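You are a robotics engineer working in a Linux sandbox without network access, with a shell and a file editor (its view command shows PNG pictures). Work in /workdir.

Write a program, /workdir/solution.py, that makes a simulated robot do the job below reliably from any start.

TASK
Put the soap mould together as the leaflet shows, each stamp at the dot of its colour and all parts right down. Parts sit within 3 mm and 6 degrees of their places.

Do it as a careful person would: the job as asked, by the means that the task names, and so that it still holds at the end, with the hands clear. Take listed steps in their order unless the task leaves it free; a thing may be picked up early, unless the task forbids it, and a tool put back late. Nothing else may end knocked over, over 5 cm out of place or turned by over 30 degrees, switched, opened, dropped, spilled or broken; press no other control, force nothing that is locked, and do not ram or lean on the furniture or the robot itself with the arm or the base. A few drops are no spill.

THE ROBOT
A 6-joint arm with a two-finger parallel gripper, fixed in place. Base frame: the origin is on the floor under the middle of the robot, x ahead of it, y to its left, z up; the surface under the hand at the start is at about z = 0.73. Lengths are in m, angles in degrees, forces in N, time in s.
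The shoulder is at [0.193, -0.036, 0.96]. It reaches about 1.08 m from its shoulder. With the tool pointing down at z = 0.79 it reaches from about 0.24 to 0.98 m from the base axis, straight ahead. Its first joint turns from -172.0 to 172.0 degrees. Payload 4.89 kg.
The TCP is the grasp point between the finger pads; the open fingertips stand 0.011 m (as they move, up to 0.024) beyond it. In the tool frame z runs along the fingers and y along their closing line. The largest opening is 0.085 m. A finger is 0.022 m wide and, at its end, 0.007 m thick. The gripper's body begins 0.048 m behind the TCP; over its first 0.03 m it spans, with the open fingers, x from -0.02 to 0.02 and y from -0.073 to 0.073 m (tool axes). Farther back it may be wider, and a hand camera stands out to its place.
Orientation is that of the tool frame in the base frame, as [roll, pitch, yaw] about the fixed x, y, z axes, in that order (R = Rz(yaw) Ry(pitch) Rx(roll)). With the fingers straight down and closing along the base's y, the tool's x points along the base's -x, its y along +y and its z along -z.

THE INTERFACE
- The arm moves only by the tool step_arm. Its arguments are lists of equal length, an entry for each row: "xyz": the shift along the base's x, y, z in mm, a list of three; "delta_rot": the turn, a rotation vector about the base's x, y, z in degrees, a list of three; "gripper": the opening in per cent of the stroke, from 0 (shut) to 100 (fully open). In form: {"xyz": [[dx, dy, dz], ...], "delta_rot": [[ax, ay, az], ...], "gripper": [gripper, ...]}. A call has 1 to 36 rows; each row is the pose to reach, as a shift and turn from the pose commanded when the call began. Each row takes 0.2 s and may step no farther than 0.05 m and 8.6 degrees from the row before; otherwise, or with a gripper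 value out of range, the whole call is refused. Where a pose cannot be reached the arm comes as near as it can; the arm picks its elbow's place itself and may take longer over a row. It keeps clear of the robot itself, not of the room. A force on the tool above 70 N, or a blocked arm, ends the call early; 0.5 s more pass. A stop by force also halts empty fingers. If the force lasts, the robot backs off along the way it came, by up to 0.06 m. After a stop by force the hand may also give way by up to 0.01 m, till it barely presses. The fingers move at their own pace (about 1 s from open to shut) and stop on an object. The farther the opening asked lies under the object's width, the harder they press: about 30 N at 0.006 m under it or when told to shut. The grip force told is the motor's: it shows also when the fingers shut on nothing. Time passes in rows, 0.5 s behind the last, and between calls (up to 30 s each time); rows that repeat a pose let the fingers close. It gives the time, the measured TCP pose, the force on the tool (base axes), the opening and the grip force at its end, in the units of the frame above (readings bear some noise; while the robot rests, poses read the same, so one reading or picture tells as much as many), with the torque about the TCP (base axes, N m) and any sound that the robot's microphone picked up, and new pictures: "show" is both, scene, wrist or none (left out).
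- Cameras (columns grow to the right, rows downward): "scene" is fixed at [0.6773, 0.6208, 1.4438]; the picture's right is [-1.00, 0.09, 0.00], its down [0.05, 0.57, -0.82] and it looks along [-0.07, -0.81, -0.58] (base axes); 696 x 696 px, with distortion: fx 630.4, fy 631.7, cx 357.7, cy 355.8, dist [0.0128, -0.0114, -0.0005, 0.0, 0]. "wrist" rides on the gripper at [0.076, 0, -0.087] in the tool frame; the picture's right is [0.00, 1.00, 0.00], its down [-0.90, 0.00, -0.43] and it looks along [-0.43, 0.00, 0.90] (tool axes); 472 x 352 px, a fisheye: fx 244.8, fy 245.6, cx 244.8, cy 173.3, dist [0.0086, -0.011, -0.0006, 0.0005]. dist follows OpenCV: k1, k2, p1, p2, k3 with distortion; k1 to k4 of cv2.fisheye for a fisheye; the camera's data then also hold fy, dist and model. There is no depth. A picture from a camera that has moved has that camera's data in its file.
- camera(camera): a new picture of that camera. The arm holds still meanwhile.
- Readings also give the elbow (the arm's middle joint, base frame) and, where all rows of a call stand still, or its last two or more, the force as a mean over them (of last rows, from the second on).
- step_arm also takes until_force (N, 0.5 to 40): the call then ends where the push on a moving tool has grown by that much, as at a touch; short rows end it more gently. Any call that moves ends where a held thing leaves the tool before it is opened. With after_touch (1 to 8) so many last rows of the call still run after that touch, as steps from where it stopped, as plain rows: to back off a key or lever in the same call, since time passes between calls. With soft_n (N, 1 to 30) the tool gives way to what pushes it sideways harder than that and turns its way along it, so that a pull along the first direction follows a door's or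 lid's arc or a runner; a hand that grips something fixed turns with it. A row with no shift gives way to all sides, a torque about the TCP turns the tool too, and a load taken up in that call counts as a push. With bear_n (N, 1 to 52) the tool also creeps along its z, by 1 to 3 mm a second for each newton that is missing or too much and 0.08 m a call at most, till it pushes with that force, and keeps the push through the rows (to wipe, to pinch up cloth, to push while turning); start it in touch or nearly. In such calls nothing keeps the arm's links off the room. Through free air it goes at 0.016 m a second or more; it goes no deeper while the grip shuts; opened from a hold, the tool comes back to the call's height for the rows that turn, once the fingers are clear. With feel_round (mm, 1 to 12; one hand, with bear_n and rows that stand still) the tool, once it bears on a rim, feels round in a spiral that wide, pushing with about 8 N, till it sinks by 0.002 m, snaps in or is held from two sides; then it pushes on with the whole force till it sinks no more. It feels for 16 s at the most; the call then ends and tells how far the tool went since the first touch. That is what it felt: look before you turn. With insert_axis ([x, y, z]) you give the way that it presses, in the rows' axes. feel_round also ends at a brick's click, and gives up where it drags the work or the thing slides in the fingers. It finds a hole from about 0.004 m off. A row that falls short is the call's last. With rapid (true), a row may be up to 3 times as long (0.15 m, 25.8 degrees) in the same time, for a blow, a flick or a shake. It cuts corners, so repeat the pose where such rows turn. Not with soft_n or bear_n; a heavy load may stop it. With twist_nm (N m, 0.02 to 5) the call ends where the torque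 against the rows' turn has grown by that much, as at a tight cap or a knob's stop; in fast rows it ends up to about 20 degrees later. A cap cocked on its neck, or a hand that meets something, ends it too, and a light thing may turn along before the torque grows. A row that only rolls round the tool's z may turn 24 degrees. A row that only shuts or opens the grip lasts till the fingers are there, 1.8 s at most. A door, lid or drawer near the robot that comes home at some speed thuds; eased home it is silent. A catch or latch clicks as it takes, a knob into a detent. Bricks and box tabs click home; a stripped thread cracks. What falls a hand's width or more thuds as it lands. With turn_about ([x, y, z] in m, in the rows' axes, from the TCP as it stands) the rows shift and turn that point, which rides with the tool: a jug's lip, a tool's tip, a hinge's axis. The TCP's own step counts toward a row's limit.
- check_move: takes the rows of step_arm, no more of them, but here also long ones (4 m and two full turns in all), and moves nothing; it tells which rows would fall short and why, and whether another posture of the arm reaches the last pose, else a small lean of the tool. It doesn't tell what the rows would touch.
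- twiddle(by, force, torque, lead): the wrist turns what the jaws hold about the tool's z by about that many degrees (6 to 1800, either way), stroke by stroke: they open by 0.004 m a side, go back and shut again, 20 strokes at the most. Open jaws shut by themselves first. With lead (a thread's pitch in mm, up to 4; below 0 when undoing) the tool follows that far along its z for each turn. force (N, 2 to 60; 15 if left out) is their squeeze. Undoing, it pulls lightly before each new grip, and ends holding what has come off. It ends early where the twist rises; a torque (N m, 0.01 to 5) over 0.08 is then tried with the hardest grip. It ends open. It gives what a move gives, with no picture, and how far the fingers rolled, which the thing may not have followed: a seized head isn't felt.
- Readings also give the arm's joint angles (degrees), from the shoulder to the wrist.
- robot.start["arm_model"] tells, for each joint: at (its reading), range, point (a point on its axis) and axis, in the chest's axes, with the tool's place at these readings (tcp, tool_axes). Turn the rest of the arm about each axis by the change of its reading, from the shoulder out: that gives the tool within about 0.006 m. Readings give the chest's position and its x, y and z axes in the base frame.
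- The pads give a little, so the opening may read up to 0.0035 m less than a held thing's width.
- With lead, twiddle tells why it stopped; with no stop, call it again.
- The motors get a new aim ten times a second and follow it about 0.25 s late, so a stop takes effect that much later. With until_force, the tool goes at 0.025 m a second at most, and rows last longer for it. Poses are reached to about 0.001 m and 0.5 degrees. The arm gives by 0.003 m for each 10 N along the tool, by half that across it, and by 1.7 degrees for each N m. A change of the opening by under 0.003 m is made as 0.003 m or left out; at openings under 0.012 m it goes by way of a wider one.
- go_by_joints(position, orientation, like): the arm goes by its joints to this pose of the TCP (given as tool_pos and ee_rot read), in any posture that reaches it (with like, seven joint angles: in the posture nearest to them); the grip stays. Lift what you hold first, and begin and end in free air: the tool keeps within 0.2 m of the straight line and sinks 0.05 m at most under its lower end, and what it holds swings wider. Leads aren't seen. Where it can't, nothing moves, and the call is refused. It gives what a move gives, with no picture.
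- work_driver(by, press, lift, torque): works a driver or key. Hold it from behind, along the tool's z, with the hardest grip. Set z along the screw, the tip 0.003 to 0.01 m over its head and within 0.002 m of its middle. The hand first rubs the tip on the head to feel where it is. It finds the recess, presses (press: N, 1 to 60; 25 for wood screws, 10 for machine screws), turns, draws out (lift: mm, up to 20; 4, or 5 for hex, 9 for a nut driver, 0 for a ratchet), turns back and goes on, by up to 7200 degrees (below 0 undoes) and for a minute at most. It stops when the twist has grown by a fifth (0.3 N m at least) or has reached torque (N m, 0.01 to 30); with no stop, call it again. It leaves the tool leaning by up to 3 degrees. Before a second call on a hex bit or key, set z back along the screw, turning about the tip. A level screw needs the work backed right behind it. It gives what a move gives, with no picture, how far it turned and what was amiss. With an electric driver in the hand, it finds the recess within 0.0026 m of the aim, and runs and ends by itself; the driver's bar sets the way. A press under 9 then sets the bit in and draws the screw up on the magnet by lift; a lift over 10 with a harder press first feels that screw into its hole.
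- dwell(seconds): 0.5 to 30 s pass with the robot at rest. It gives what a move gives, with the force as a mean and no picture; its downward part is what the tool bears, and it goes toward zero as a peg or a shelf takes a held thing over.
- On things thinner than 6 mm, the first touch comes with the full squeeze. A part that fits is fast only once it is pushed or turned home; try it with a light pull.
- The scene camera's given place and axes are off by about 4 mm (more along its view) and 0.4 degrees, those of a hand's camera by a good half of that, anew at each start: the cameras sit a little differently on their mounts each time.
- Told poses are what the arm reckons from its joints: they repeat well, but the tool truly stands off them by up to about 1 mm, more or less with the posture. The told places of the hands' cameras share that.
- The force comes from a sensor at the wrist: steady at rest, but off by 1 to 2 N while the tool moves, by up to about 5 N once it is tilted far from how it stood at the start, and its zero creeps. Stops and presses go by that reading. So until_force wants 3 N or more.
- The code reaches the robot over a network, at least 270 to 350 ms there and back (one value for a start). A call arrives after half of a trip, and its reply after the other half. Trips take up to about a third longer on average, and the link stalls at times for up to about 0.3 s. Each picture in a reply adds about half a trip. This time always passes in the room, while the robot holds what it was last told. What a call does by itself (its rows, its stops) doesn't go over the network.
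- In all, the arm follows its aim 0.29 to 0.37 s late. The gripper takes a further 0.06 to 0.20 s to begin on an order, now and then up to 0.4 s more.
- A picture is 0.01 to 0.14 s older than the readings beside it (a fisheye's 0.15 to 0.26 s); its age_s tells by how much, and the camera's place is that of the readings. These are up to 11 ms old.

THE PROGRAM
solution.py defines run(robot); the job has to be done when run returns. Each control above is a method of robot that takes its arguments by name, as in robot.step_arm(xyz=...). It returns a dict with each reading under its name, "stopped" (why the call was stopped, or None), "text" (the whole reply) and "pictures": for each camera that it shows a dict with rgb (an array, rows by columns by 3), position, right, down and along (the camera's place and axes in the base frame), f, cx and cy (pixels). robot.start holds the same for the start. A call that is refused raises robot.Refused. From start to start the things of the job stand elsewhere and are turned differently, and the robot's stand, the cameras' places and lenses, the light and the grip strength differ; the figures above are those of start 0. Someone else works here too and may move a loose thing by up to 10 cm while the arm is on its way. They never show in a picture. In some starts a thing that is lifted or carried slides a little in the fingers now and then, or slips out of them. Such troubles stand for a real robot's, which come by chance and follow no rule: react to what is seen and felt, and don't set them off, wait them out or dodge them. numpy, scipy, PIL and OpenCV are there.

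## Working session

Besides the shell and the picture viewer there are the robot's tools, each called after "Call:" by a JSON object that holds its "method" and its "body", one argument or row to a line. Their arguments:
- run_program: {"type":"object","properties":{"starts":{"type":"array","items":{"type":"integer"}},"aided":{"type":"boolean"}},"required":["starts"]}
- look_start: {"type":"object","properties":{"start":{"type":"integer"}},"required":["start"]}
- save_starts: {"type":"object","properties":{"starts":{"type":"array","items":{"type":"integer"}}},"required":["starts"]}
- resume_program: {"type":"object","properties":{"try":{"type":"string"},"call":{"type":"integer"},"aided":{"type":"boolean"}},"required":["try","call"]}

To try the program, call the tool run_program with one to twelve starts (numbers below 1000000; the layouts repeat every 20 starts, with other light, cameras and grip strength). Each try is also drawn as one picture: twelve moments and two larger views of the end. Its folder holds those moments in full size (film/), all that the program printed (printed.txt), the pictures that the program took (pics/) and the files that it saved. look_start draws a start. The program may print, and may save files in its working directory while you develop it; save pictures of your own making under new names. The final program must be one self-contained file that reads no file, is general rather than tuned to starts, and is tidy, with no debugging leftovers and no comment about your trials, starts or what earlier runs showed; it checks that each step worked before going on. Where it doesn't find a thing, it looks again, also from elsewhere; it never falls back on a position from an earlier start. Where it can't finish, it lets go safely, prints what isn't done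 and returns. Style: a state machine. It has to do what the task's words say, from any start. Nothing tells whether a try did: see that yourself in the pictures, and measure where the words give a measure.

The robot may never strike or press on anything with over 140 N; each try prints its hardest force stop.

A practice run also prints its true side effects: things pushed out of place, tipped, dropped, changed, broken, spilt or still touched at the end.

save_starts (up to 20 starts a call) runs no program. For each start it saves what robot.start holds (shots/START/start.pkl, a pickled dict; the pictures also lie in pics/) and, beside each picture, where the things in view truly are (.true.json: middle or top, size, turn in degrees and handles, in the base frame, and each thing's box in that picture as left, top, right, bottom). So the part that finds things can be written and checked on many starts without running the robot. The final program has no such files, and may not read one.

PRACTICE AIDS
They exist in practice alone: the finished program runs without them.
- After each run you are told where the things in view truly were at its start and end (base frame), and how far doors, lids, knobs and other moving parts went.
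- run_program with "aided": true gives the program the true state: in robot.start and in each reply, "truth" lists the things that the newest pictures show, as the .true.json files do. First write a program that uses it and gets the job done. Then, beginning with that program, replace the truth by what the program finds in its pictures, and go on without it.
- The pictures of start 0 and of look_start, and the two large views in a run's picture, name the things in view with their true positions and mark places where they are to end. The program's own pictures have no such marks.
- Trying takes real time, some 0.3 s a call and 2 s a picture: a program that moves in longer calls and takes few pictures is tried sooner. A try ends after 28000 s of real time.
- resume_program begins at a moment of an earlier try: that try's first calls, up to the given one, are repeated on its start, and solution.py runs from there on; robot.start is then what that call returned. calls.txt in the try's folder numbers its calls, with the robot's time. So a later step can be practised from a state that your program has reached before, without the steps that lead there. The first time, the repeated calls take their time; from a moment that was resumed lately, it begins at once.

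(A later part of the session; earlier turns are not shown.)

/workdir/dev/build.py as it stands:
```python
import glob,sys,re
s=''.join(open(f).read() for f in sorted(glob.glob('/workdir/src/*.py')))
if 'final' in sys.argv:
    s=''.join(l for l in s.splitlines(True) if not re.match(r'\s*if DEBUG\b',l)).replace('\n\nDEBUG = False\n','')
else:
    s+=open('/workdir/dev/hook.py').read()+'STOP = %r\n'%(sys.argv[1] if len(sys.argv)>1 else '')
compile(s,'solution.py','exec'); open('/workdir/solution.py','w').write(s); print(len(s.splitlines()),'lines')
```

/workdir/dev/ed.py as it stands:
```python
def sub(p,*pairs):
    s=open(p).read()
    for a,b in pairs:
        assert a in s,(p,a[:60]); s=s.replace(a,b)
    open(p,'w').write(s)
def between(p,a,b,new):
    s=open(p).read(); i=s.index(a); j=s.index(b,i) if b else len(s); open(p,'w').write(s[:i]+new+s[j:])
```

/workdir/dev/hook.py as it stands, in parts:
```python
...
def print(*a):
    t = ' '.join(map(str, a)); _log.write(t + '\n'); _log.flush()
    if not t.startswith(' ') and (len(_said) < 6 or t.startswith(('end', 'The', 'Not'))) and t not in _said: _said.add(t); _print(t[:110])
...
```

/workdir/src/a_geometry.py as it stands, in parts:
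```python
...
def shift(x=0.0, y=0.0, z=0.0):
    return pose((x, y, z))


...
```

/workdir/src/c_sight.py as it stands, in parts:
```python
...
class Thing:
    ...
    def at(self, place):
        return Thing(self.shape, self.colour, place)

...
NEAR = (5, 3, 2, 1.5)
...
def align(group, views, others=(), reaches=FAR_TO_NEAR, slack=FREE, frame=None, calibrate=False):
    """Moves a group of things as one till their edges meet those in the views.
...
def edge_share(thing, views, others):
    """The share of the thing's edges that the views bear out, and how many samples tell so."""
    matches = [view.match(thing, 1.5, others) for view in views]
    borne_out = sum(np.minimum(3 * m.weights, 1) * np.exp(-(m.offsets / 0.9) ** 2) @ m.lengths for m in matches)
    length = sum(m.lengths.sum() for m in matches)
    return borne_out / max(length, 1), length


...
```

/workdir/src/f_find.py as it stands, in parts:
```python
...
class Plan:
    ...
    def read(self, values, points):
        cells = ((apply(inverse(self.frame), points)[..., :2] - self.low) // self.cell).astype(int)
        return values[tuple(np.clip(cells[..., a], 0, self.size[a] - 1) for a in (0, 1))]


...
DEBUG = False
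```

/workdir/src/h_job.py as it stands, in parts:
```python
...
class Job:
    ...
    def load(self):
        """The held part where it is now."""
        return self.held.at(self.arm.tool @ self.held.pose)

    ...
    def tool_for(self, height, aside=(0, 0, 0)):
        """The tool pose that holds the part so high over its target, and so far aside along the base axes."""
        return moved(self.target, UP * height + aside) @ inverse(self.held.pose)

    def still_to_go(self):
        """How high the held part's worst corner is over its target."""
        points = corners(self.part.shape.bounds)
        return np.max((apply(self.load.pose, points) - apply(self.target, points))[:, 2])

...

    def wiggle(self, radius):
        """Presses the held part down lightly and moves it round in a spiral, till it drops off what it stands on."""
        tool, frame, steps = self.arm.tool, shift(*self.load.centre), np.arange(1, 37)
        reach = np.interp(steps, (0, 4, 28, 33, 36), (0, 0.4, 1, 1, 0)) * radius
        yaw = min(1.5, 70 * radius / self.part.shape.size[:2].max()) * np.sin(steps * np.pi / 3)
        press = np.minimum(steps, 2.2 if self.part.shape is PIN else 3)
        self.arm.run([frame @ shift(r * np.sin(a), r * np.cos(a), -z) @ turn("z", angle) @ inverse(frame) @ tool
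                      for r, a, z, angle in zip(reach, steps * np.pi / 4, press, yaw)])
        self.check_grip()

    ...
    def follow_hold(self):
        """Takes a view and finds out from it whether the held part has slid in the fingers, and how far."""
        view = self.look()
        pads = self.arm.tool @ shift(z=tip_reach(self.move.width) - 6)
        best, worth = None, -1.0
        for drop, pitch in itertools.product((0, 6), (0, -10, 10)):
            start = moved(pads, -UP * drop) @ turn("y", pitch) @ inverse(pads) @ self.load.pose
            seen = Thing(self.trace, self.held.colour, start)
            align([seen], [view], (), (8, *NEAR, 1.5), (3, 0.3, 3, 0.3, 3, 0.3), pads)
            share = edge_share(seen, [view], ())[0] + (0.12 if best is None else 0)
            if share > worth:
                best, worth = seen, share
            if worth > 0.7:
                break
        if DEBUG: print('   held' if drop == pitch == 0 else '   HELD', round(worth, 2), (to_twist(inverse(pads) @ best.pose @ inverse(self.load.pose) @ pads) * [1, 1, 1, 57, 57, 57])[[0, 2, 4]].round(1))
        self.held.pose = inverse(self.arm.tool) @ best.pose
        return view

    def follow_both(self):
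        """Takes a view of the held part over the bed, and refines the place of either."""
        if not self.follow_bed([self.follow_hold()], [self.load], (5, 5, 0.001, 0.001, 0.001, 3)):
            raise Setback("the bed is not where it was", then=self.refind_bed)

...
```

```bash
        if min(credit(bed, [view], ()) for view in views) < 0.4 or likeness < 0.8:
            raise Setback("the bed is not seen clearly")
        self.seats = leaflet(dots)
        return self.survey

    def survey(self):
        """Finds the bed, the boards and all loose parts anew."""
        self.part = None
        views = self.look_round(10 if self.table else 12)
        if self.table:
            views += self.look_at(self.bed, 250)
        self.table = self.table or Table(self.frame, views)
        self.locate_bed(views)
        self.check_seats(views)
        earlier, self.loose = self.loose, []
        self.boards = find_boards(views, self.table, self.mould)
        search = Search(views, self.table, self.random)
        for shape, colour, count in KIT:
            self.gather(search, shape, colour, count, earlier)
        if DEBUG: print('   found', len(self.boards), len(self.mould) - 1 + len(self.loose))
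        return self.choose

    def choose(self):
        """Takes up the part of the leaflet's current step that is easiest, or else one that lies on the mould."""
        if not self.open_seats():
            return self.final_check
        wanted = [part for part in self.loose if self.open_seats(part)]
        if not wanted:
            raise Setback(f"no {self.open_seats()[0].name} is in sight")
        costs = []
        for part in wanted:
            self.part = part
            move = self.planner().plan(part)
            costs.append((move.cost if move else 99) - 100 * self.on_mould(part))
        if DEBUG: print('   costs', np.array(costs).round(1))
        self.part = wanted[np.argmin(costs)]
        return self.inspect

    def inspect(self):
        """Measures the part from near by and plans its transfer."""
        part, before = self.part, self.part.heart
        self.views = self.look_at(part)
        if self.on_mould(part):
            self.follow_bed(self.views, [part], (5, 5, 0.001, 0.001, 0.001, 3))
        align([part], self.views, self.others, (8, 6, *NEAR), ABOUT_THERE)
        part.pose = best_twin(part, self.views, self.others).pose
        worth = self.measure_part((1.5,), RIGHT_THERE)
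        if worth < 0.5 and not self.on_mould(part) or worth < 0.3:
            if DEBUG: print('   POOR', round(worth, 2))
            self.views += self.look_at(part, 230)
            found = Search(self.views, self.table, self.random).find(part.shape, part.colour, self.others)
            if found and credit(found, self.views, self.others) > self.measure_part(NEAR, ABOUT_THERE):
                part.pose = found.pose
            worth = self.measure_part(NEAR, ABOUT_THERE)
        if DEBUG: print('   inspect', round(worth, 2), part.centre.round(), part.pose[2, :3])
        if worth < 0.3:
            self.loose.remove(part)
            self.part = None
            raise Setback(f"the {part.name} is not where it was")
        if self.count_in():
            return self.choose
        if np.linalg.norm(part.heart - before) > 20:
            raise Setback(f"the {part.name} has been moved")
        self.move = self.planner().plan(part)
        if not self.move:
            raise Setback(f"no way to take the {part.name}")
        if DEBUG: print('   plan', round(self.move.cost, 1), 'seat' if self.move.seat else 'TABLE', 'lean', np.degrees(np.arccos(-(np.array([part.pose, self.move.target]) @ self.move.grasp)[:, 2, 2].clip(-1, 1))).round())
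        return self.pick

    def pick(self):
        part, move, arm = self.part, self.move, self.arm
        self.rise()
        arm.set_jaws(move.opening)
        self.travel(part.pose @ move.grasp @ shift(z=-APPROACH))
        self.follow_part()
        grasp = part.pose @ move.grasp
        lined_up = grasp @ shift(z=5 - APPROACH)
        arm.run([*straight(arm.tool, lined_up, 10), *straight(lined_up, grasp, 4)], until_force=GUARD)
        self.expect(gap_between(arm.tool, grasp)[0] < 2.5, "the fingers did not get there")
        self.follow_part()
        self.trace = traced(part, self.views[-1], self.others)
        missed = to_twist(inverse(arm.tool) @ part.pose @ move.grasp)
        arm.set_jaws(0)
        if DEBUG: print('   grip', move.width, round(arm.opening, 1), (missed * [1, 1, 1, 57, 57, 57]).round(1))
        if abs(arm.opening - move.width) > 2:
            arm.set_jaws(move.opening)
            raise Setback(f"the fingers did not close on the {part.name}")
        self.held, self.misses = part.at(from_twist(missed * (1, 0, 1, 0, 1, 0)) @ inverse(move.grasp)), 0
        return self.lift

    def lift(self):
        slotted = self.part.shape in (PIN, DIVIDER) and self.part.pose[2, 2] > 0.9
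        way = self.part.pose[:3, 2] * 35 if slotted else UP * 18
        self.expect(self.arm.go(moved(self.arm.tool, way), step=5, until_force=20), "the part does not come up")
        self.rise()
        return self.carry

    def carry(self):
        """Checks how the part sits in the fingers and brings it over the place where it goes."""
        self.trace = traced(self.load, self.follow_hold(), ()) if False else self.trace
        view = self.follow_hold()
        self.trace = traced(self.load, view, ())
        grasp, move = inverse(self.held.pose), self.move
        if self.misses or gap_between(grasp, move.grasp)[1] > 5:
            planner, grasps = self.planner(), [Grasps(grasp[None], np.zeros(1), move.width, move.opening)]
            move = (planner.plan(self.part, grasps, least_stops=int(self.misses >= 2))
                    or planner.anywhere(self.load, grasps))
            if not move:
                raise Setback(f"no place to put the {self.part.name} down")
            self.move = move
        kind = KINDS[self.part.shape]
        if not move.seat:
            self.travel(moved(move.target, UP * 20) @ grasp)
            return self.set_down
        self.travel(moved(move.target, UP * (kind.entry + 30)) @ grasp)
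        return self.line_up

    def set_down(self):
        """Stands the part on the table, to be taken anew."""
        self.follow_hold()
        self.expect(self.arm.go(self.tool_for(6), step=4, until_force=GUARD), "the place is not free")
        self.descend()
        if DEBUG: print('   down', round(self.still_to_go(), 1))
        self.expect(self.still_to_go() < 7, "the place is not free")
        self.let_go(16)
        return self.inspect

    def line_up(self):
        """Lines the part up with its seat by sight."""
        kind = KINDS[self.part.shape]
        for height in (kind.entry + 9, kind.entry + 3.5):
            self.follow_both()
            berth = self.target[:3, :3] @ kind.berth
            self.expect(self.arm.run(straight(self.arm.tool, self.tool_for(height + 2, berth), 5)
                                     + [self.tool_for(height, berth)], until_force=GUARD), "the way down is not free")
        return self.insert

    def insert(self):
        """Lowers the part into its seat. It feels round for a seat that it misses, and works it off a ledge."""
        entry = KINDS[self.part.shape].entry
        home = 1.2 if entry < 10 else 5
        across = unit(np.cross(self.arm.tool[:3, 1], UP))
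        for along, aside in HOPS if entry > 10 else HOPS[:1]:
            offset = along * across + aside * np.cross(UP, across)
            self.arm.run([self.tool_for(entry + 3, offset)] * 2)
            for radius in (2, 2.8, 3.5, 0):
                self.descend()
                self.follow_both()
                if DEBUG: print('   in', round(self.still_to_go(), 1), (to_twist(inverse(self.target) @ self.load.pose) * [1, 1, 1, 57, 57, 57])[[0, 1, 5]].round(1))
                if self.still_to_go() < (home if radius else max(3.2, entry - 12)):
                    self.let_go(6)
                    return self.verify
                if not radius or entry > 10 and self.still_to_go() > entry - 1 and radius > 2:
                    break
                self.wiggle(radius)
            self.expect(self.arm.go(moved(self.arm.tool, UP * (entry + 3 - min(self.still_to_go(), entry))), step=4),
                        "stopped while rising")
        raise Setback(f"the {self.part.name} does not go into its seat")

    def verify(self):
        """Makes sure from two sides that the part has stayed right down in its seat."""
        part = self.part
        self.views = [self.look(), *self.look_at(part, spins=(None,))]
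        self.follow_bed(self.views, [part], (2, 2, 0.001, 0.001, 0.001, 1))
        part.pose = self.move.seat.nearest(part, self.bed)
        worth = self.measure_part(NEAR, RIGHT_THERE)
        if DEBUG: print('   verify', round(worth, 2))
        if worth < 0.25 or not self.count_in():
            raise Setback(f"the {part.name} may not sit right", then=self.inspect)
        return self.choose

    def final_check(self):
        self.part = None
        views = self.look_at(self.bed, 250, spins=(None,) * 4)
        self.locate_bed(views)
        self.check_seats(views)
        if self.open_seats():
            raise Setback("the mould may not be complete", then=self.choose)
        self.rise(OVERHEAD + 80)
        print("The mould is put together.")
        return None

    def refind_bed(self):
        """Looks for the bed, with the part in the hand."""
        self.rise()
        self.locate_bed(self.look_at(self.bed, 280))
        self.misses = min(self.misses, 1) if self.in_a_row < 4 else self.misses
        return self.carry

    def recover(self):
        """Gets the hand clear after a setback and takes up the work again."""
        if self.held and self.misses > 4:
            self.abandon()
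        self.rise()
        if self.held:
            return self.carry
        return self.survey if self.seats else self.find_bed

    def abandon(self):
        """Lowers the held part onto whatever is under it and lets go."""
        drop = lowest(self.load.pose[None], self.part.shape.solids)[0] - TABLE_Z
        self.arm.go(moved(self.arm.tool, -UP * (drop + 2)), step=3, until_force=GUARD)
        self.let_go(10)

    def give_up(self):
        with contextlib.suppress(Setback, self.robot.Refused):
            if self.held:
                self.abandon()
            self.rise(OVERHEAD + 80)
        print("Not done:", ", ".join(seat.name for seat in self.seats if not seat.part) or "the whole mould")
        return None


def run(robot):
    Job(robot).run()
E
cat > /tmp/e.py <<'E'
exec(open('dev/ed.py').read())
sub('src/h_job.py',("        self.trace = traced(self.load, self.follow_hold(), ()) if False else self.trace\n",""))
sub('src/a_geometry.py',("import copy\n","import contextlib\nimport copy\n"))
sub('src/e_kit.py',('''RACK_PLACES = ([(DIVIDER, "white", shift(x, 50, 12)) for x in (-65, 0, 65)]
               + [(PIN, "red", shift(x, 130, 12)) for x in (-81, -27, 27, 81)])''','''RACK_PLACES = ([(DIVIDER, shift(x, 50, 12)) for x in (-65, 0, 65)]
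               + [(PIN, shift(x, 130, 12)) for x in (-81, -27, 27, 81)])'''))
sub('src/f_find.py',('''def confirmed(''','''def is_known(thing, others):
    return any(other.shape is thing.shape and np.linalg.norm(other.heart - thing.heart) < 9 for other in others)


def confirmed('''),('''    if not views or any(other.shape is thing.shape and np.linalg.norm(other.centre - thing.centre) < 8
                        for other in others):''','''    if not views or is_known(thing, others):'''))
sub('dev/hook.py',("set_down insert verify final_check recover","set_down line_up insert verify final_check refind_bed recover"),
 ("'loose', len(job.loose))","'loose', len(job.loose), 'setbacks', job.setbacks, 'MB', resource.getrusage(0).ru_maxrss // 1024)"),("import pickle, time","import resource, pickle, time"))
E
python3 /tmp/e.py; python3 dev/build.py; (time python3 dev/fake.py 0 > /tmp/f0.txt 2>&1) 2>&1 | grep real; cat /tmp/f0.txt; dev/st.sh fake/0/log.txt 500
```

```text
2055 lines
real	2m23.003s
lift: the part does not come up (force)
The mould is put together.
end calls 598 pics 205 t 960 cpu 147 loose 0 setbacks 3 MB 276
[find 0] bed .85[cali 2] cal [.9 .87 .87] 1.0 [-.1 -.25 .13] [125 127 127.][surv 8] bed .91 [-.1 .1 0 ] found 2 17
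[choo 32] costs [2.3 3.1 2.4 3.7][insp 32]purple s inspect .97 [ 204 -550 748.] [0 0 1.] plan 2.3 seat lean [0 .][pick 36] grip 54.0 54.1 [ .1 0 .1 0 0 0 ][lift 43][carr 45] held 1.12 [ 0 0 0][line 48] held 1.12 [0 0 .] bed .91 [0 -.1 0 ] held 1.12 [ .1 -.1 0 ] bed .85 [ 0 0 0][inse 52] held 1.12 [-.1 .1 -.1] bed .85 [0 0 .] in -.0 [ .1 0 0 ][veri 57] bed .94 [ .1 0 0 ] verify .95 sits [.04 .08 .05]
[choo 62] costs [6.5 2.4 3.7][insp 62]yellow s inspect .88 [ 295 -458 749.] [0 0 1.] plan 5.6 TABLE lean [0 .][pick 66] grip 54.0 54.3 [-.4 .4 -.3 1.6 1.8 .2][lift 74][carr 76] held 1.09 [ 0 0 .][set_ 79] held 1.12 [0 0 0] down .1[insp 84]yellow s inspect .92 [ 382 -219 737.] [0 0 1.] plan 2.1 seat lean [0 .][pick 90] grip 42.0 42.1 [-.1 .1 -.1 0 0 .1][lift 98][carr 100] held 1.12 [0 0 .][line 103] held 1.12 [0 0 0] bed .94 [ 0 -.1 0 ] held 1.12 [0 0 .1] bed .92 [ 0 0 0][inse 107] held 1.01 [0 .
[choo 117] costs [6.6 6.8][insp 117]green s inspect .96 [ 286 -340 746.] [-.19 .43 .88] plan 6.4 seat lean [28 .][pick 121] grip 54.0 54.0 [ .1 0 0 0 -.2 0 ][lift 129][carr 131] held 1.06 [0 0 -.1][line 134] held 1.08 [0 0 .1] bed .9 [0 0 .] held 1.07 [ .1 -.1 .1] bed .93 [0 0 0][inse 138] held 1.04 [-.1 .1 -.1] bed .91 [-.1 0 0 ] in -.4 [-.2 0 0 ][veri 143] bed .93 [.2 0 0 ] verify .94 sits [ .06 -.45 .06]
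[choo 148] costs [6.8][insp 148]pink s inspect .98 [ 148 -457 753.] [-.21 .04 .98] plan 6.8 TABLE lean [12 .][pick 152] grip 54.0 54.1 [ 0 0 0 -.1 0 .1][lift 159][carr 161] held 1.12 [ 0 0 .][set_ 164] held 1.12 [0 0 0] down -.4[insp 169]pink s inspect .95 [ 383 -218 736.] [0 0 1.] plan 2.2 seat lean [0 .][pick 175] grip 54.0 54.0 [ .1 0 .1 0 0 0 ][lift 182][carr 184] held 1.12 [ 0 0 .][line 187] held 1.12 [0 0 0] bed .92 [ 0 -.1 0 ] held 1.12 [0 0 0] bed .89 [0 0 .][inse 191] held 1.1 [ .1 -.1 
[choo 201] costs [.3 .5][insp 201]long w inspect .86 [860 -8 760.] [-.06 .07 1 ] plan .4 seat lean [5 .][pick 205] grip 16.0 16.0 [0 0 0 0 0 .][lift 213][carr 215] held 1.12 [0 0 0][line 218] held 1.11 [ 0 0 0] bed .88 [.1 0 0 ] held 1.09 [0 0 0] bed .87 [0 0 .][inse 222] held 1.1 [ 0 0 0] bed .86 [ 0 0 -.1] in -.3 [0 0 .1][veri 227] bed .94 [0 -.1 0 ] verify .72 sits [ .06 -.35 .04]
[choo 232] costs [.5][insp 232]long w inspect .81 [747 -67 764.] [0 0 1.] plan .5 seat lean [0 .][pick 236] grip 16.0 16.0 [ 0 0 0 0 0 .][lift 242][carr 244] held 1.12 [0 0 .][line 247] held 1.11 [0 0 .] bed .81 [-.1 -.2 0 ] held 1.1 [ 0 0 0] bed .77 [0 0 0][inse 251] held 1.07 [0 0 0] bed .75 [0 0 .] in .0 [ 0 0 0][veri 256] bed .88 [ .1 .2 0 ] verify .73 sits [ .13 -.01 .02]
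[choo 261] costs [2.2 2.2 2.2 2.2][insp 261]pin  inspect .91 [ 321 -663 778.] [ 0 0 1.] plan 2.2 seat lean [0 .][pick 265] grip 16.8 16.8 [ 0 0 .1 0 0 0 ][lift 271][carr 273] held .93 [0 0 0][line 275] held 1.08 [-.2 .2 -.4] bed .94 [0 0 .] held 1.07 [ .1 -.2 -.1] bed .93 [0 0 0][inse 279] held 1.05 [0 .1 .4] bed .88 [0 -.1 0 ] in -.0 [-.4 .1 0 ][veri 285] bed .9 [ 0 .1 0 ] verify .88 sits [ .16 -.3 0 ]
[choo 289] costs [2.2 2.2 2.2][insp 289]pin  inspect .91 [ 435 -548 778.] [0 0 1.] plan 2.3 seat lean [0 .][pick 293] grip 16.8 16.8 [ 0 0 .1 0 0 -.1][lift 299][carr 301] held 1.11 [ 0 0 .1][line 303] held 1.0 [0 0 .] bed .88 [ 0 -.1 0 ] held 1.01 [0 0 0] bed .87 [0 0 0][inse 307] held .75 [ 0 -.2 -.4] bed .85 [-.1 -.1 0 ] in .2 [ .5 .1 0 ][veri 313] bed .82 [ .1 .2 -.1] verify .88 sits [ .23 -.34 0 ]
[choo 317] costs [2.2 2.2][insp 317]pin  inspect .89 [ 397 -586 779.] [0 0 1.] plan 2.4 seat lean [0 .][pick 321] grip 16.8 16.8 [ 0 0 0 0 0 .][lift 327][carr 329] held 1.12 [0 0 .][line 331] held 1.08 [0 .1 -.1] bed .88 [0 .1 .1] held 1.09 [0 0 .] bed .88 [-.1 0 0 ][inse 335] held .77 [0 0 0] bed .86 [-.1 0 0 ] in -.0 [ .1 0 0 ][veri 341] bed .9 [ .1 0 0 ] verify .84 sits [ .17 -.35 0 ]
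[choo 345] costs [2.2][insp 345]pin  inspect .93 [ 359 -625 779.] [0 0 1.] plan 2.2 seat lean [0 .][pick 349] grip 16.8 16.8 [ 0 0 .1 0 0 0 ][lift 355][carr 357] held .94 [0 0 .][line 359] held 1.12 [ .1 -.1 -.1] bed .88 [ 0 -.1 0 ] held 1.12 [-.1 .1 0 ] bed .87 [0 -.1 0 ][inse 363] held 1.09 [-.1 .2 -.1] bed .79 [ .1 -.1 0 ] in -.2 [.3 .1 0 ][veri 369] bed .85 [0 .2 0 ] verify .85 sits [ .11 -.07 0 ]
[choo 373] costs [.3 .2][insp 373]short w inspect .83 [ 732 -342 750.] [.03 0 1 ] plan .2 seat lean [1 .][pick 377] grip 12.0 12.0 [ 0 0 .1 0 .1 0 ][lift 384][carr 386] held 1.12 [ 0 0 .][line 388] held 1.12 [ 0 0 0] bed .85 [ 0 -.2 0 ] held 1.12 [0 0 .] bed .83 [ 0 0 0][inse 392] HELD .57 [ .3 .7 -.4] bed .81 [ 0 0 0] in -.9 [0 0 .][veri 398] bed .83 [0 .1 0 ] verify .72 sits [ .46 -.5 .08]
[choo 403] costs [.3][insp 403]short w inspect .77 [ 676 -117 762.] [0 0 1.] plan .3 seat lean [0 .][pick 407] grip 12.0 12.1 [-.1 0 -.1 0 0 0 ][lift 414][carr 416] held 1.12 [0 0 0][line 418] held 1.12 [ 0 -.1 0 ] bed .84 [-.1 0 0 ] held 1.12 [0 0 .] bed .83 [ 0 0 0][inse 422] HELD .67 [-1.5 -1.5 -8.2] bed .81 [ 0 0 .] in 6.9 [0 5.9 0 ] held .8 [ .2 -.4 0 ] bed .81 [0 0 0] in 7.3 [-.1 5.8 0 ] held .8 [ .1 -.2 0 ] bed .81 [ 0 0 .] in 7.6 [-.1 5.7 0 ] held .8 [ .1 -.1 0 ] bed .81 [0 0 0] in 7.7 [
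[choo 442] costs [.1 .1 .1][insp 442]divider  inspect .94 [ 368 -503 770.] [0 0 1.] plan .1 seat lean [0 .][pick 446] grip 4.0 4.1 [ .1 0 .1 0 0 .1][lift 453] lift: the part does not come up (force)[reco 454][carr 455] held 1.12 [ 0 -.1 0 ][line 457] held 1.12 [0 0 0] bed .84 [ 0 -.1 0 ] held .87 [ 0 0 .1] bed .82 [0 0 0][inse 461] HELD .53 [0 .1 0 ] bed .8 [ 0 0 0] in -.1 [0 0 .][veri 467] bed .82 [0 .1 0 ] verify .81 sits [.48 .03 1.32]
[choo 472] costs [.1 .2][insp 472]divider  inspect .93 [ 322 -549 770.] [ 0 0 1.] plan .1 seat lean [0 .][pick 476] grip 4.0 4.1 [ .1 0 0 0 0 .1][lift 483] lift: the part does not come up (force)[reco 484][carr 485] held 1.12 [0 0 0][line 487] held 1.12 [ 0 0 .] bed .85 [-.1 0 0 ] held .97 [ .1 -.3 0 ] bed .84 [ 0 0 0][inse 491] HELD .54 [-.3 .4 -.1] bed .79 [0 0 0] in -.4 [0 .4 0 ][veri 497] bed .84 [0 .1 0 ] verify .84 sits [ .47 -.08 1.18]
[choo 502] costs [.2][insp 502]divider  inspect .94 [ 276 -595 770.] [0 0 1.] plan .2 seat lean [0 .][pick 506] grip 4.0 4.1 [ .1 0 .1 0 0 .1][lift 513] lift: the part does not come up (force)[reco 514][carr 515] held 1.12 [ 0 0 .][line 517] held 1.1 [-.1 .2 0 ] bed .86 [-.1 0 0 ] held .91 [ .2 -.5 0 ] bed .85 [ 0 0 0][inse 521] HELD .58 [-.8 .1 -1.5] bed .78 [0 0 .] in .8 [ 0 1.5 0 ][veri 527] bed .85 [0 .1 0 ] verify .84 sits [.4 .03 1.06]
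[choo 532] costs [2.8 2.8][insp 532]yoke  inspect .86 [ 507 -147 745.] [0 0 1.] plan 2.8 seat lean [0 .][pick 536] grip 12.0 12.1 [0 0 0 0 0 0][lift 544][carr 546] held 1.12 [0 .1 0 ][line 548] held 1.12 [0 -.2 -.3] bed .87 [-.1 0 0 ] held 1.11 [0 .1 .3] bed .86 [0 0 .][inse 552] held 1.11 [0 .1 -.1] bed .84 [ 0 0 .] in 1.3 [0 .1 0 ][veri 557] bed .85 [0 .1 0 ] verify .94 sits [.17 1.42 .06]
[choo 561] costs [2.9][insp 561]yoke  inspect .94 [ 823 -218 753.] [ .01 -.13 .99] plan 2.9 seat lean [8 .][pick 565] grip 12.0 12.0 [0 0 0 0 0 .][lift 572][carr 574] held 1.12 [0 .1 0 ][line 576] held 1.12 [0 -.2 -.3] bed .86 [ .2 -.2 0 ] held 1.12 [0 .2 .3] bed .87 [0 0 .][inse 580] held 1.12 [0 0 -.1] bed .88 [ .1 0 0 ] in -.0 [-.1 .1 0 ][veri 585] bed .85 [-.1 .1 0 ] verify .95 sits [.18 .11 .04]
[choo 589][fina 589] bed .82 [-.1 .1 0 ] The mould is put together. end calls 598 pics 205 t 960 cpu 147 loose 0 setbacks 3 MB 276
```

```bash
cd /workdir; cat > /tmp/e.py <<'E'
exec(open('dev/ed.py').read())
sub('src/h_job.py',
("align([seen], [view], (), (8, *NEAR, 1.5)","align([seen], [view], self.mould, (8, *NEAR, 1.5)"),
("edge_share(seen, [view], ())[0] + (0.12","edge_share(seen, [view], self.mould)[0] + (0.12"),
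("    def wiggle(self, radius):","    def wiggle(self, radius, offset):"),
('''        tool, frame, steps = self.arm.tool, shift(*self.load.centre), np.arange(1, 37)
''','''        tool = self.tool_for((self.load.centre - self.held.at(self.target).centre)[2], offset)
        frame, steps = shift(*self.load.centre), np.arange(1, 37)
'''),
("                self.wiggle(radius)\n","                self.wiggle(radius, offset)\n"),
('''                self.follow_both()
                if DEBUG: print('   in\'''','''                if entry < 10 or self.still_to_go() > home:
                    self.follow_both()
                if DEBUG: print('   in\''''))
E
python3 /tmp/e.py; python3 dev/build.py
nohup bash -c 'while true; do echo $(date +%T) $(free -m | awk "/Mem/{print \$3,\$7}") $(uptime | sed "s/.*average//") >> /tmp/mem.txt; sleep 20; done' >/dev/null 2>&1 &
df -h /workdir | tail -1; du -sh runs; free -m
```

```text
2057 lines
/dev/vda        252G  3.0G   79G   4% /
1.4G	runs
               total        used        free      shared  buff/cache   available
Mem:            3984         347        3539          13         324        3637
Swap:              0           0           0
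```

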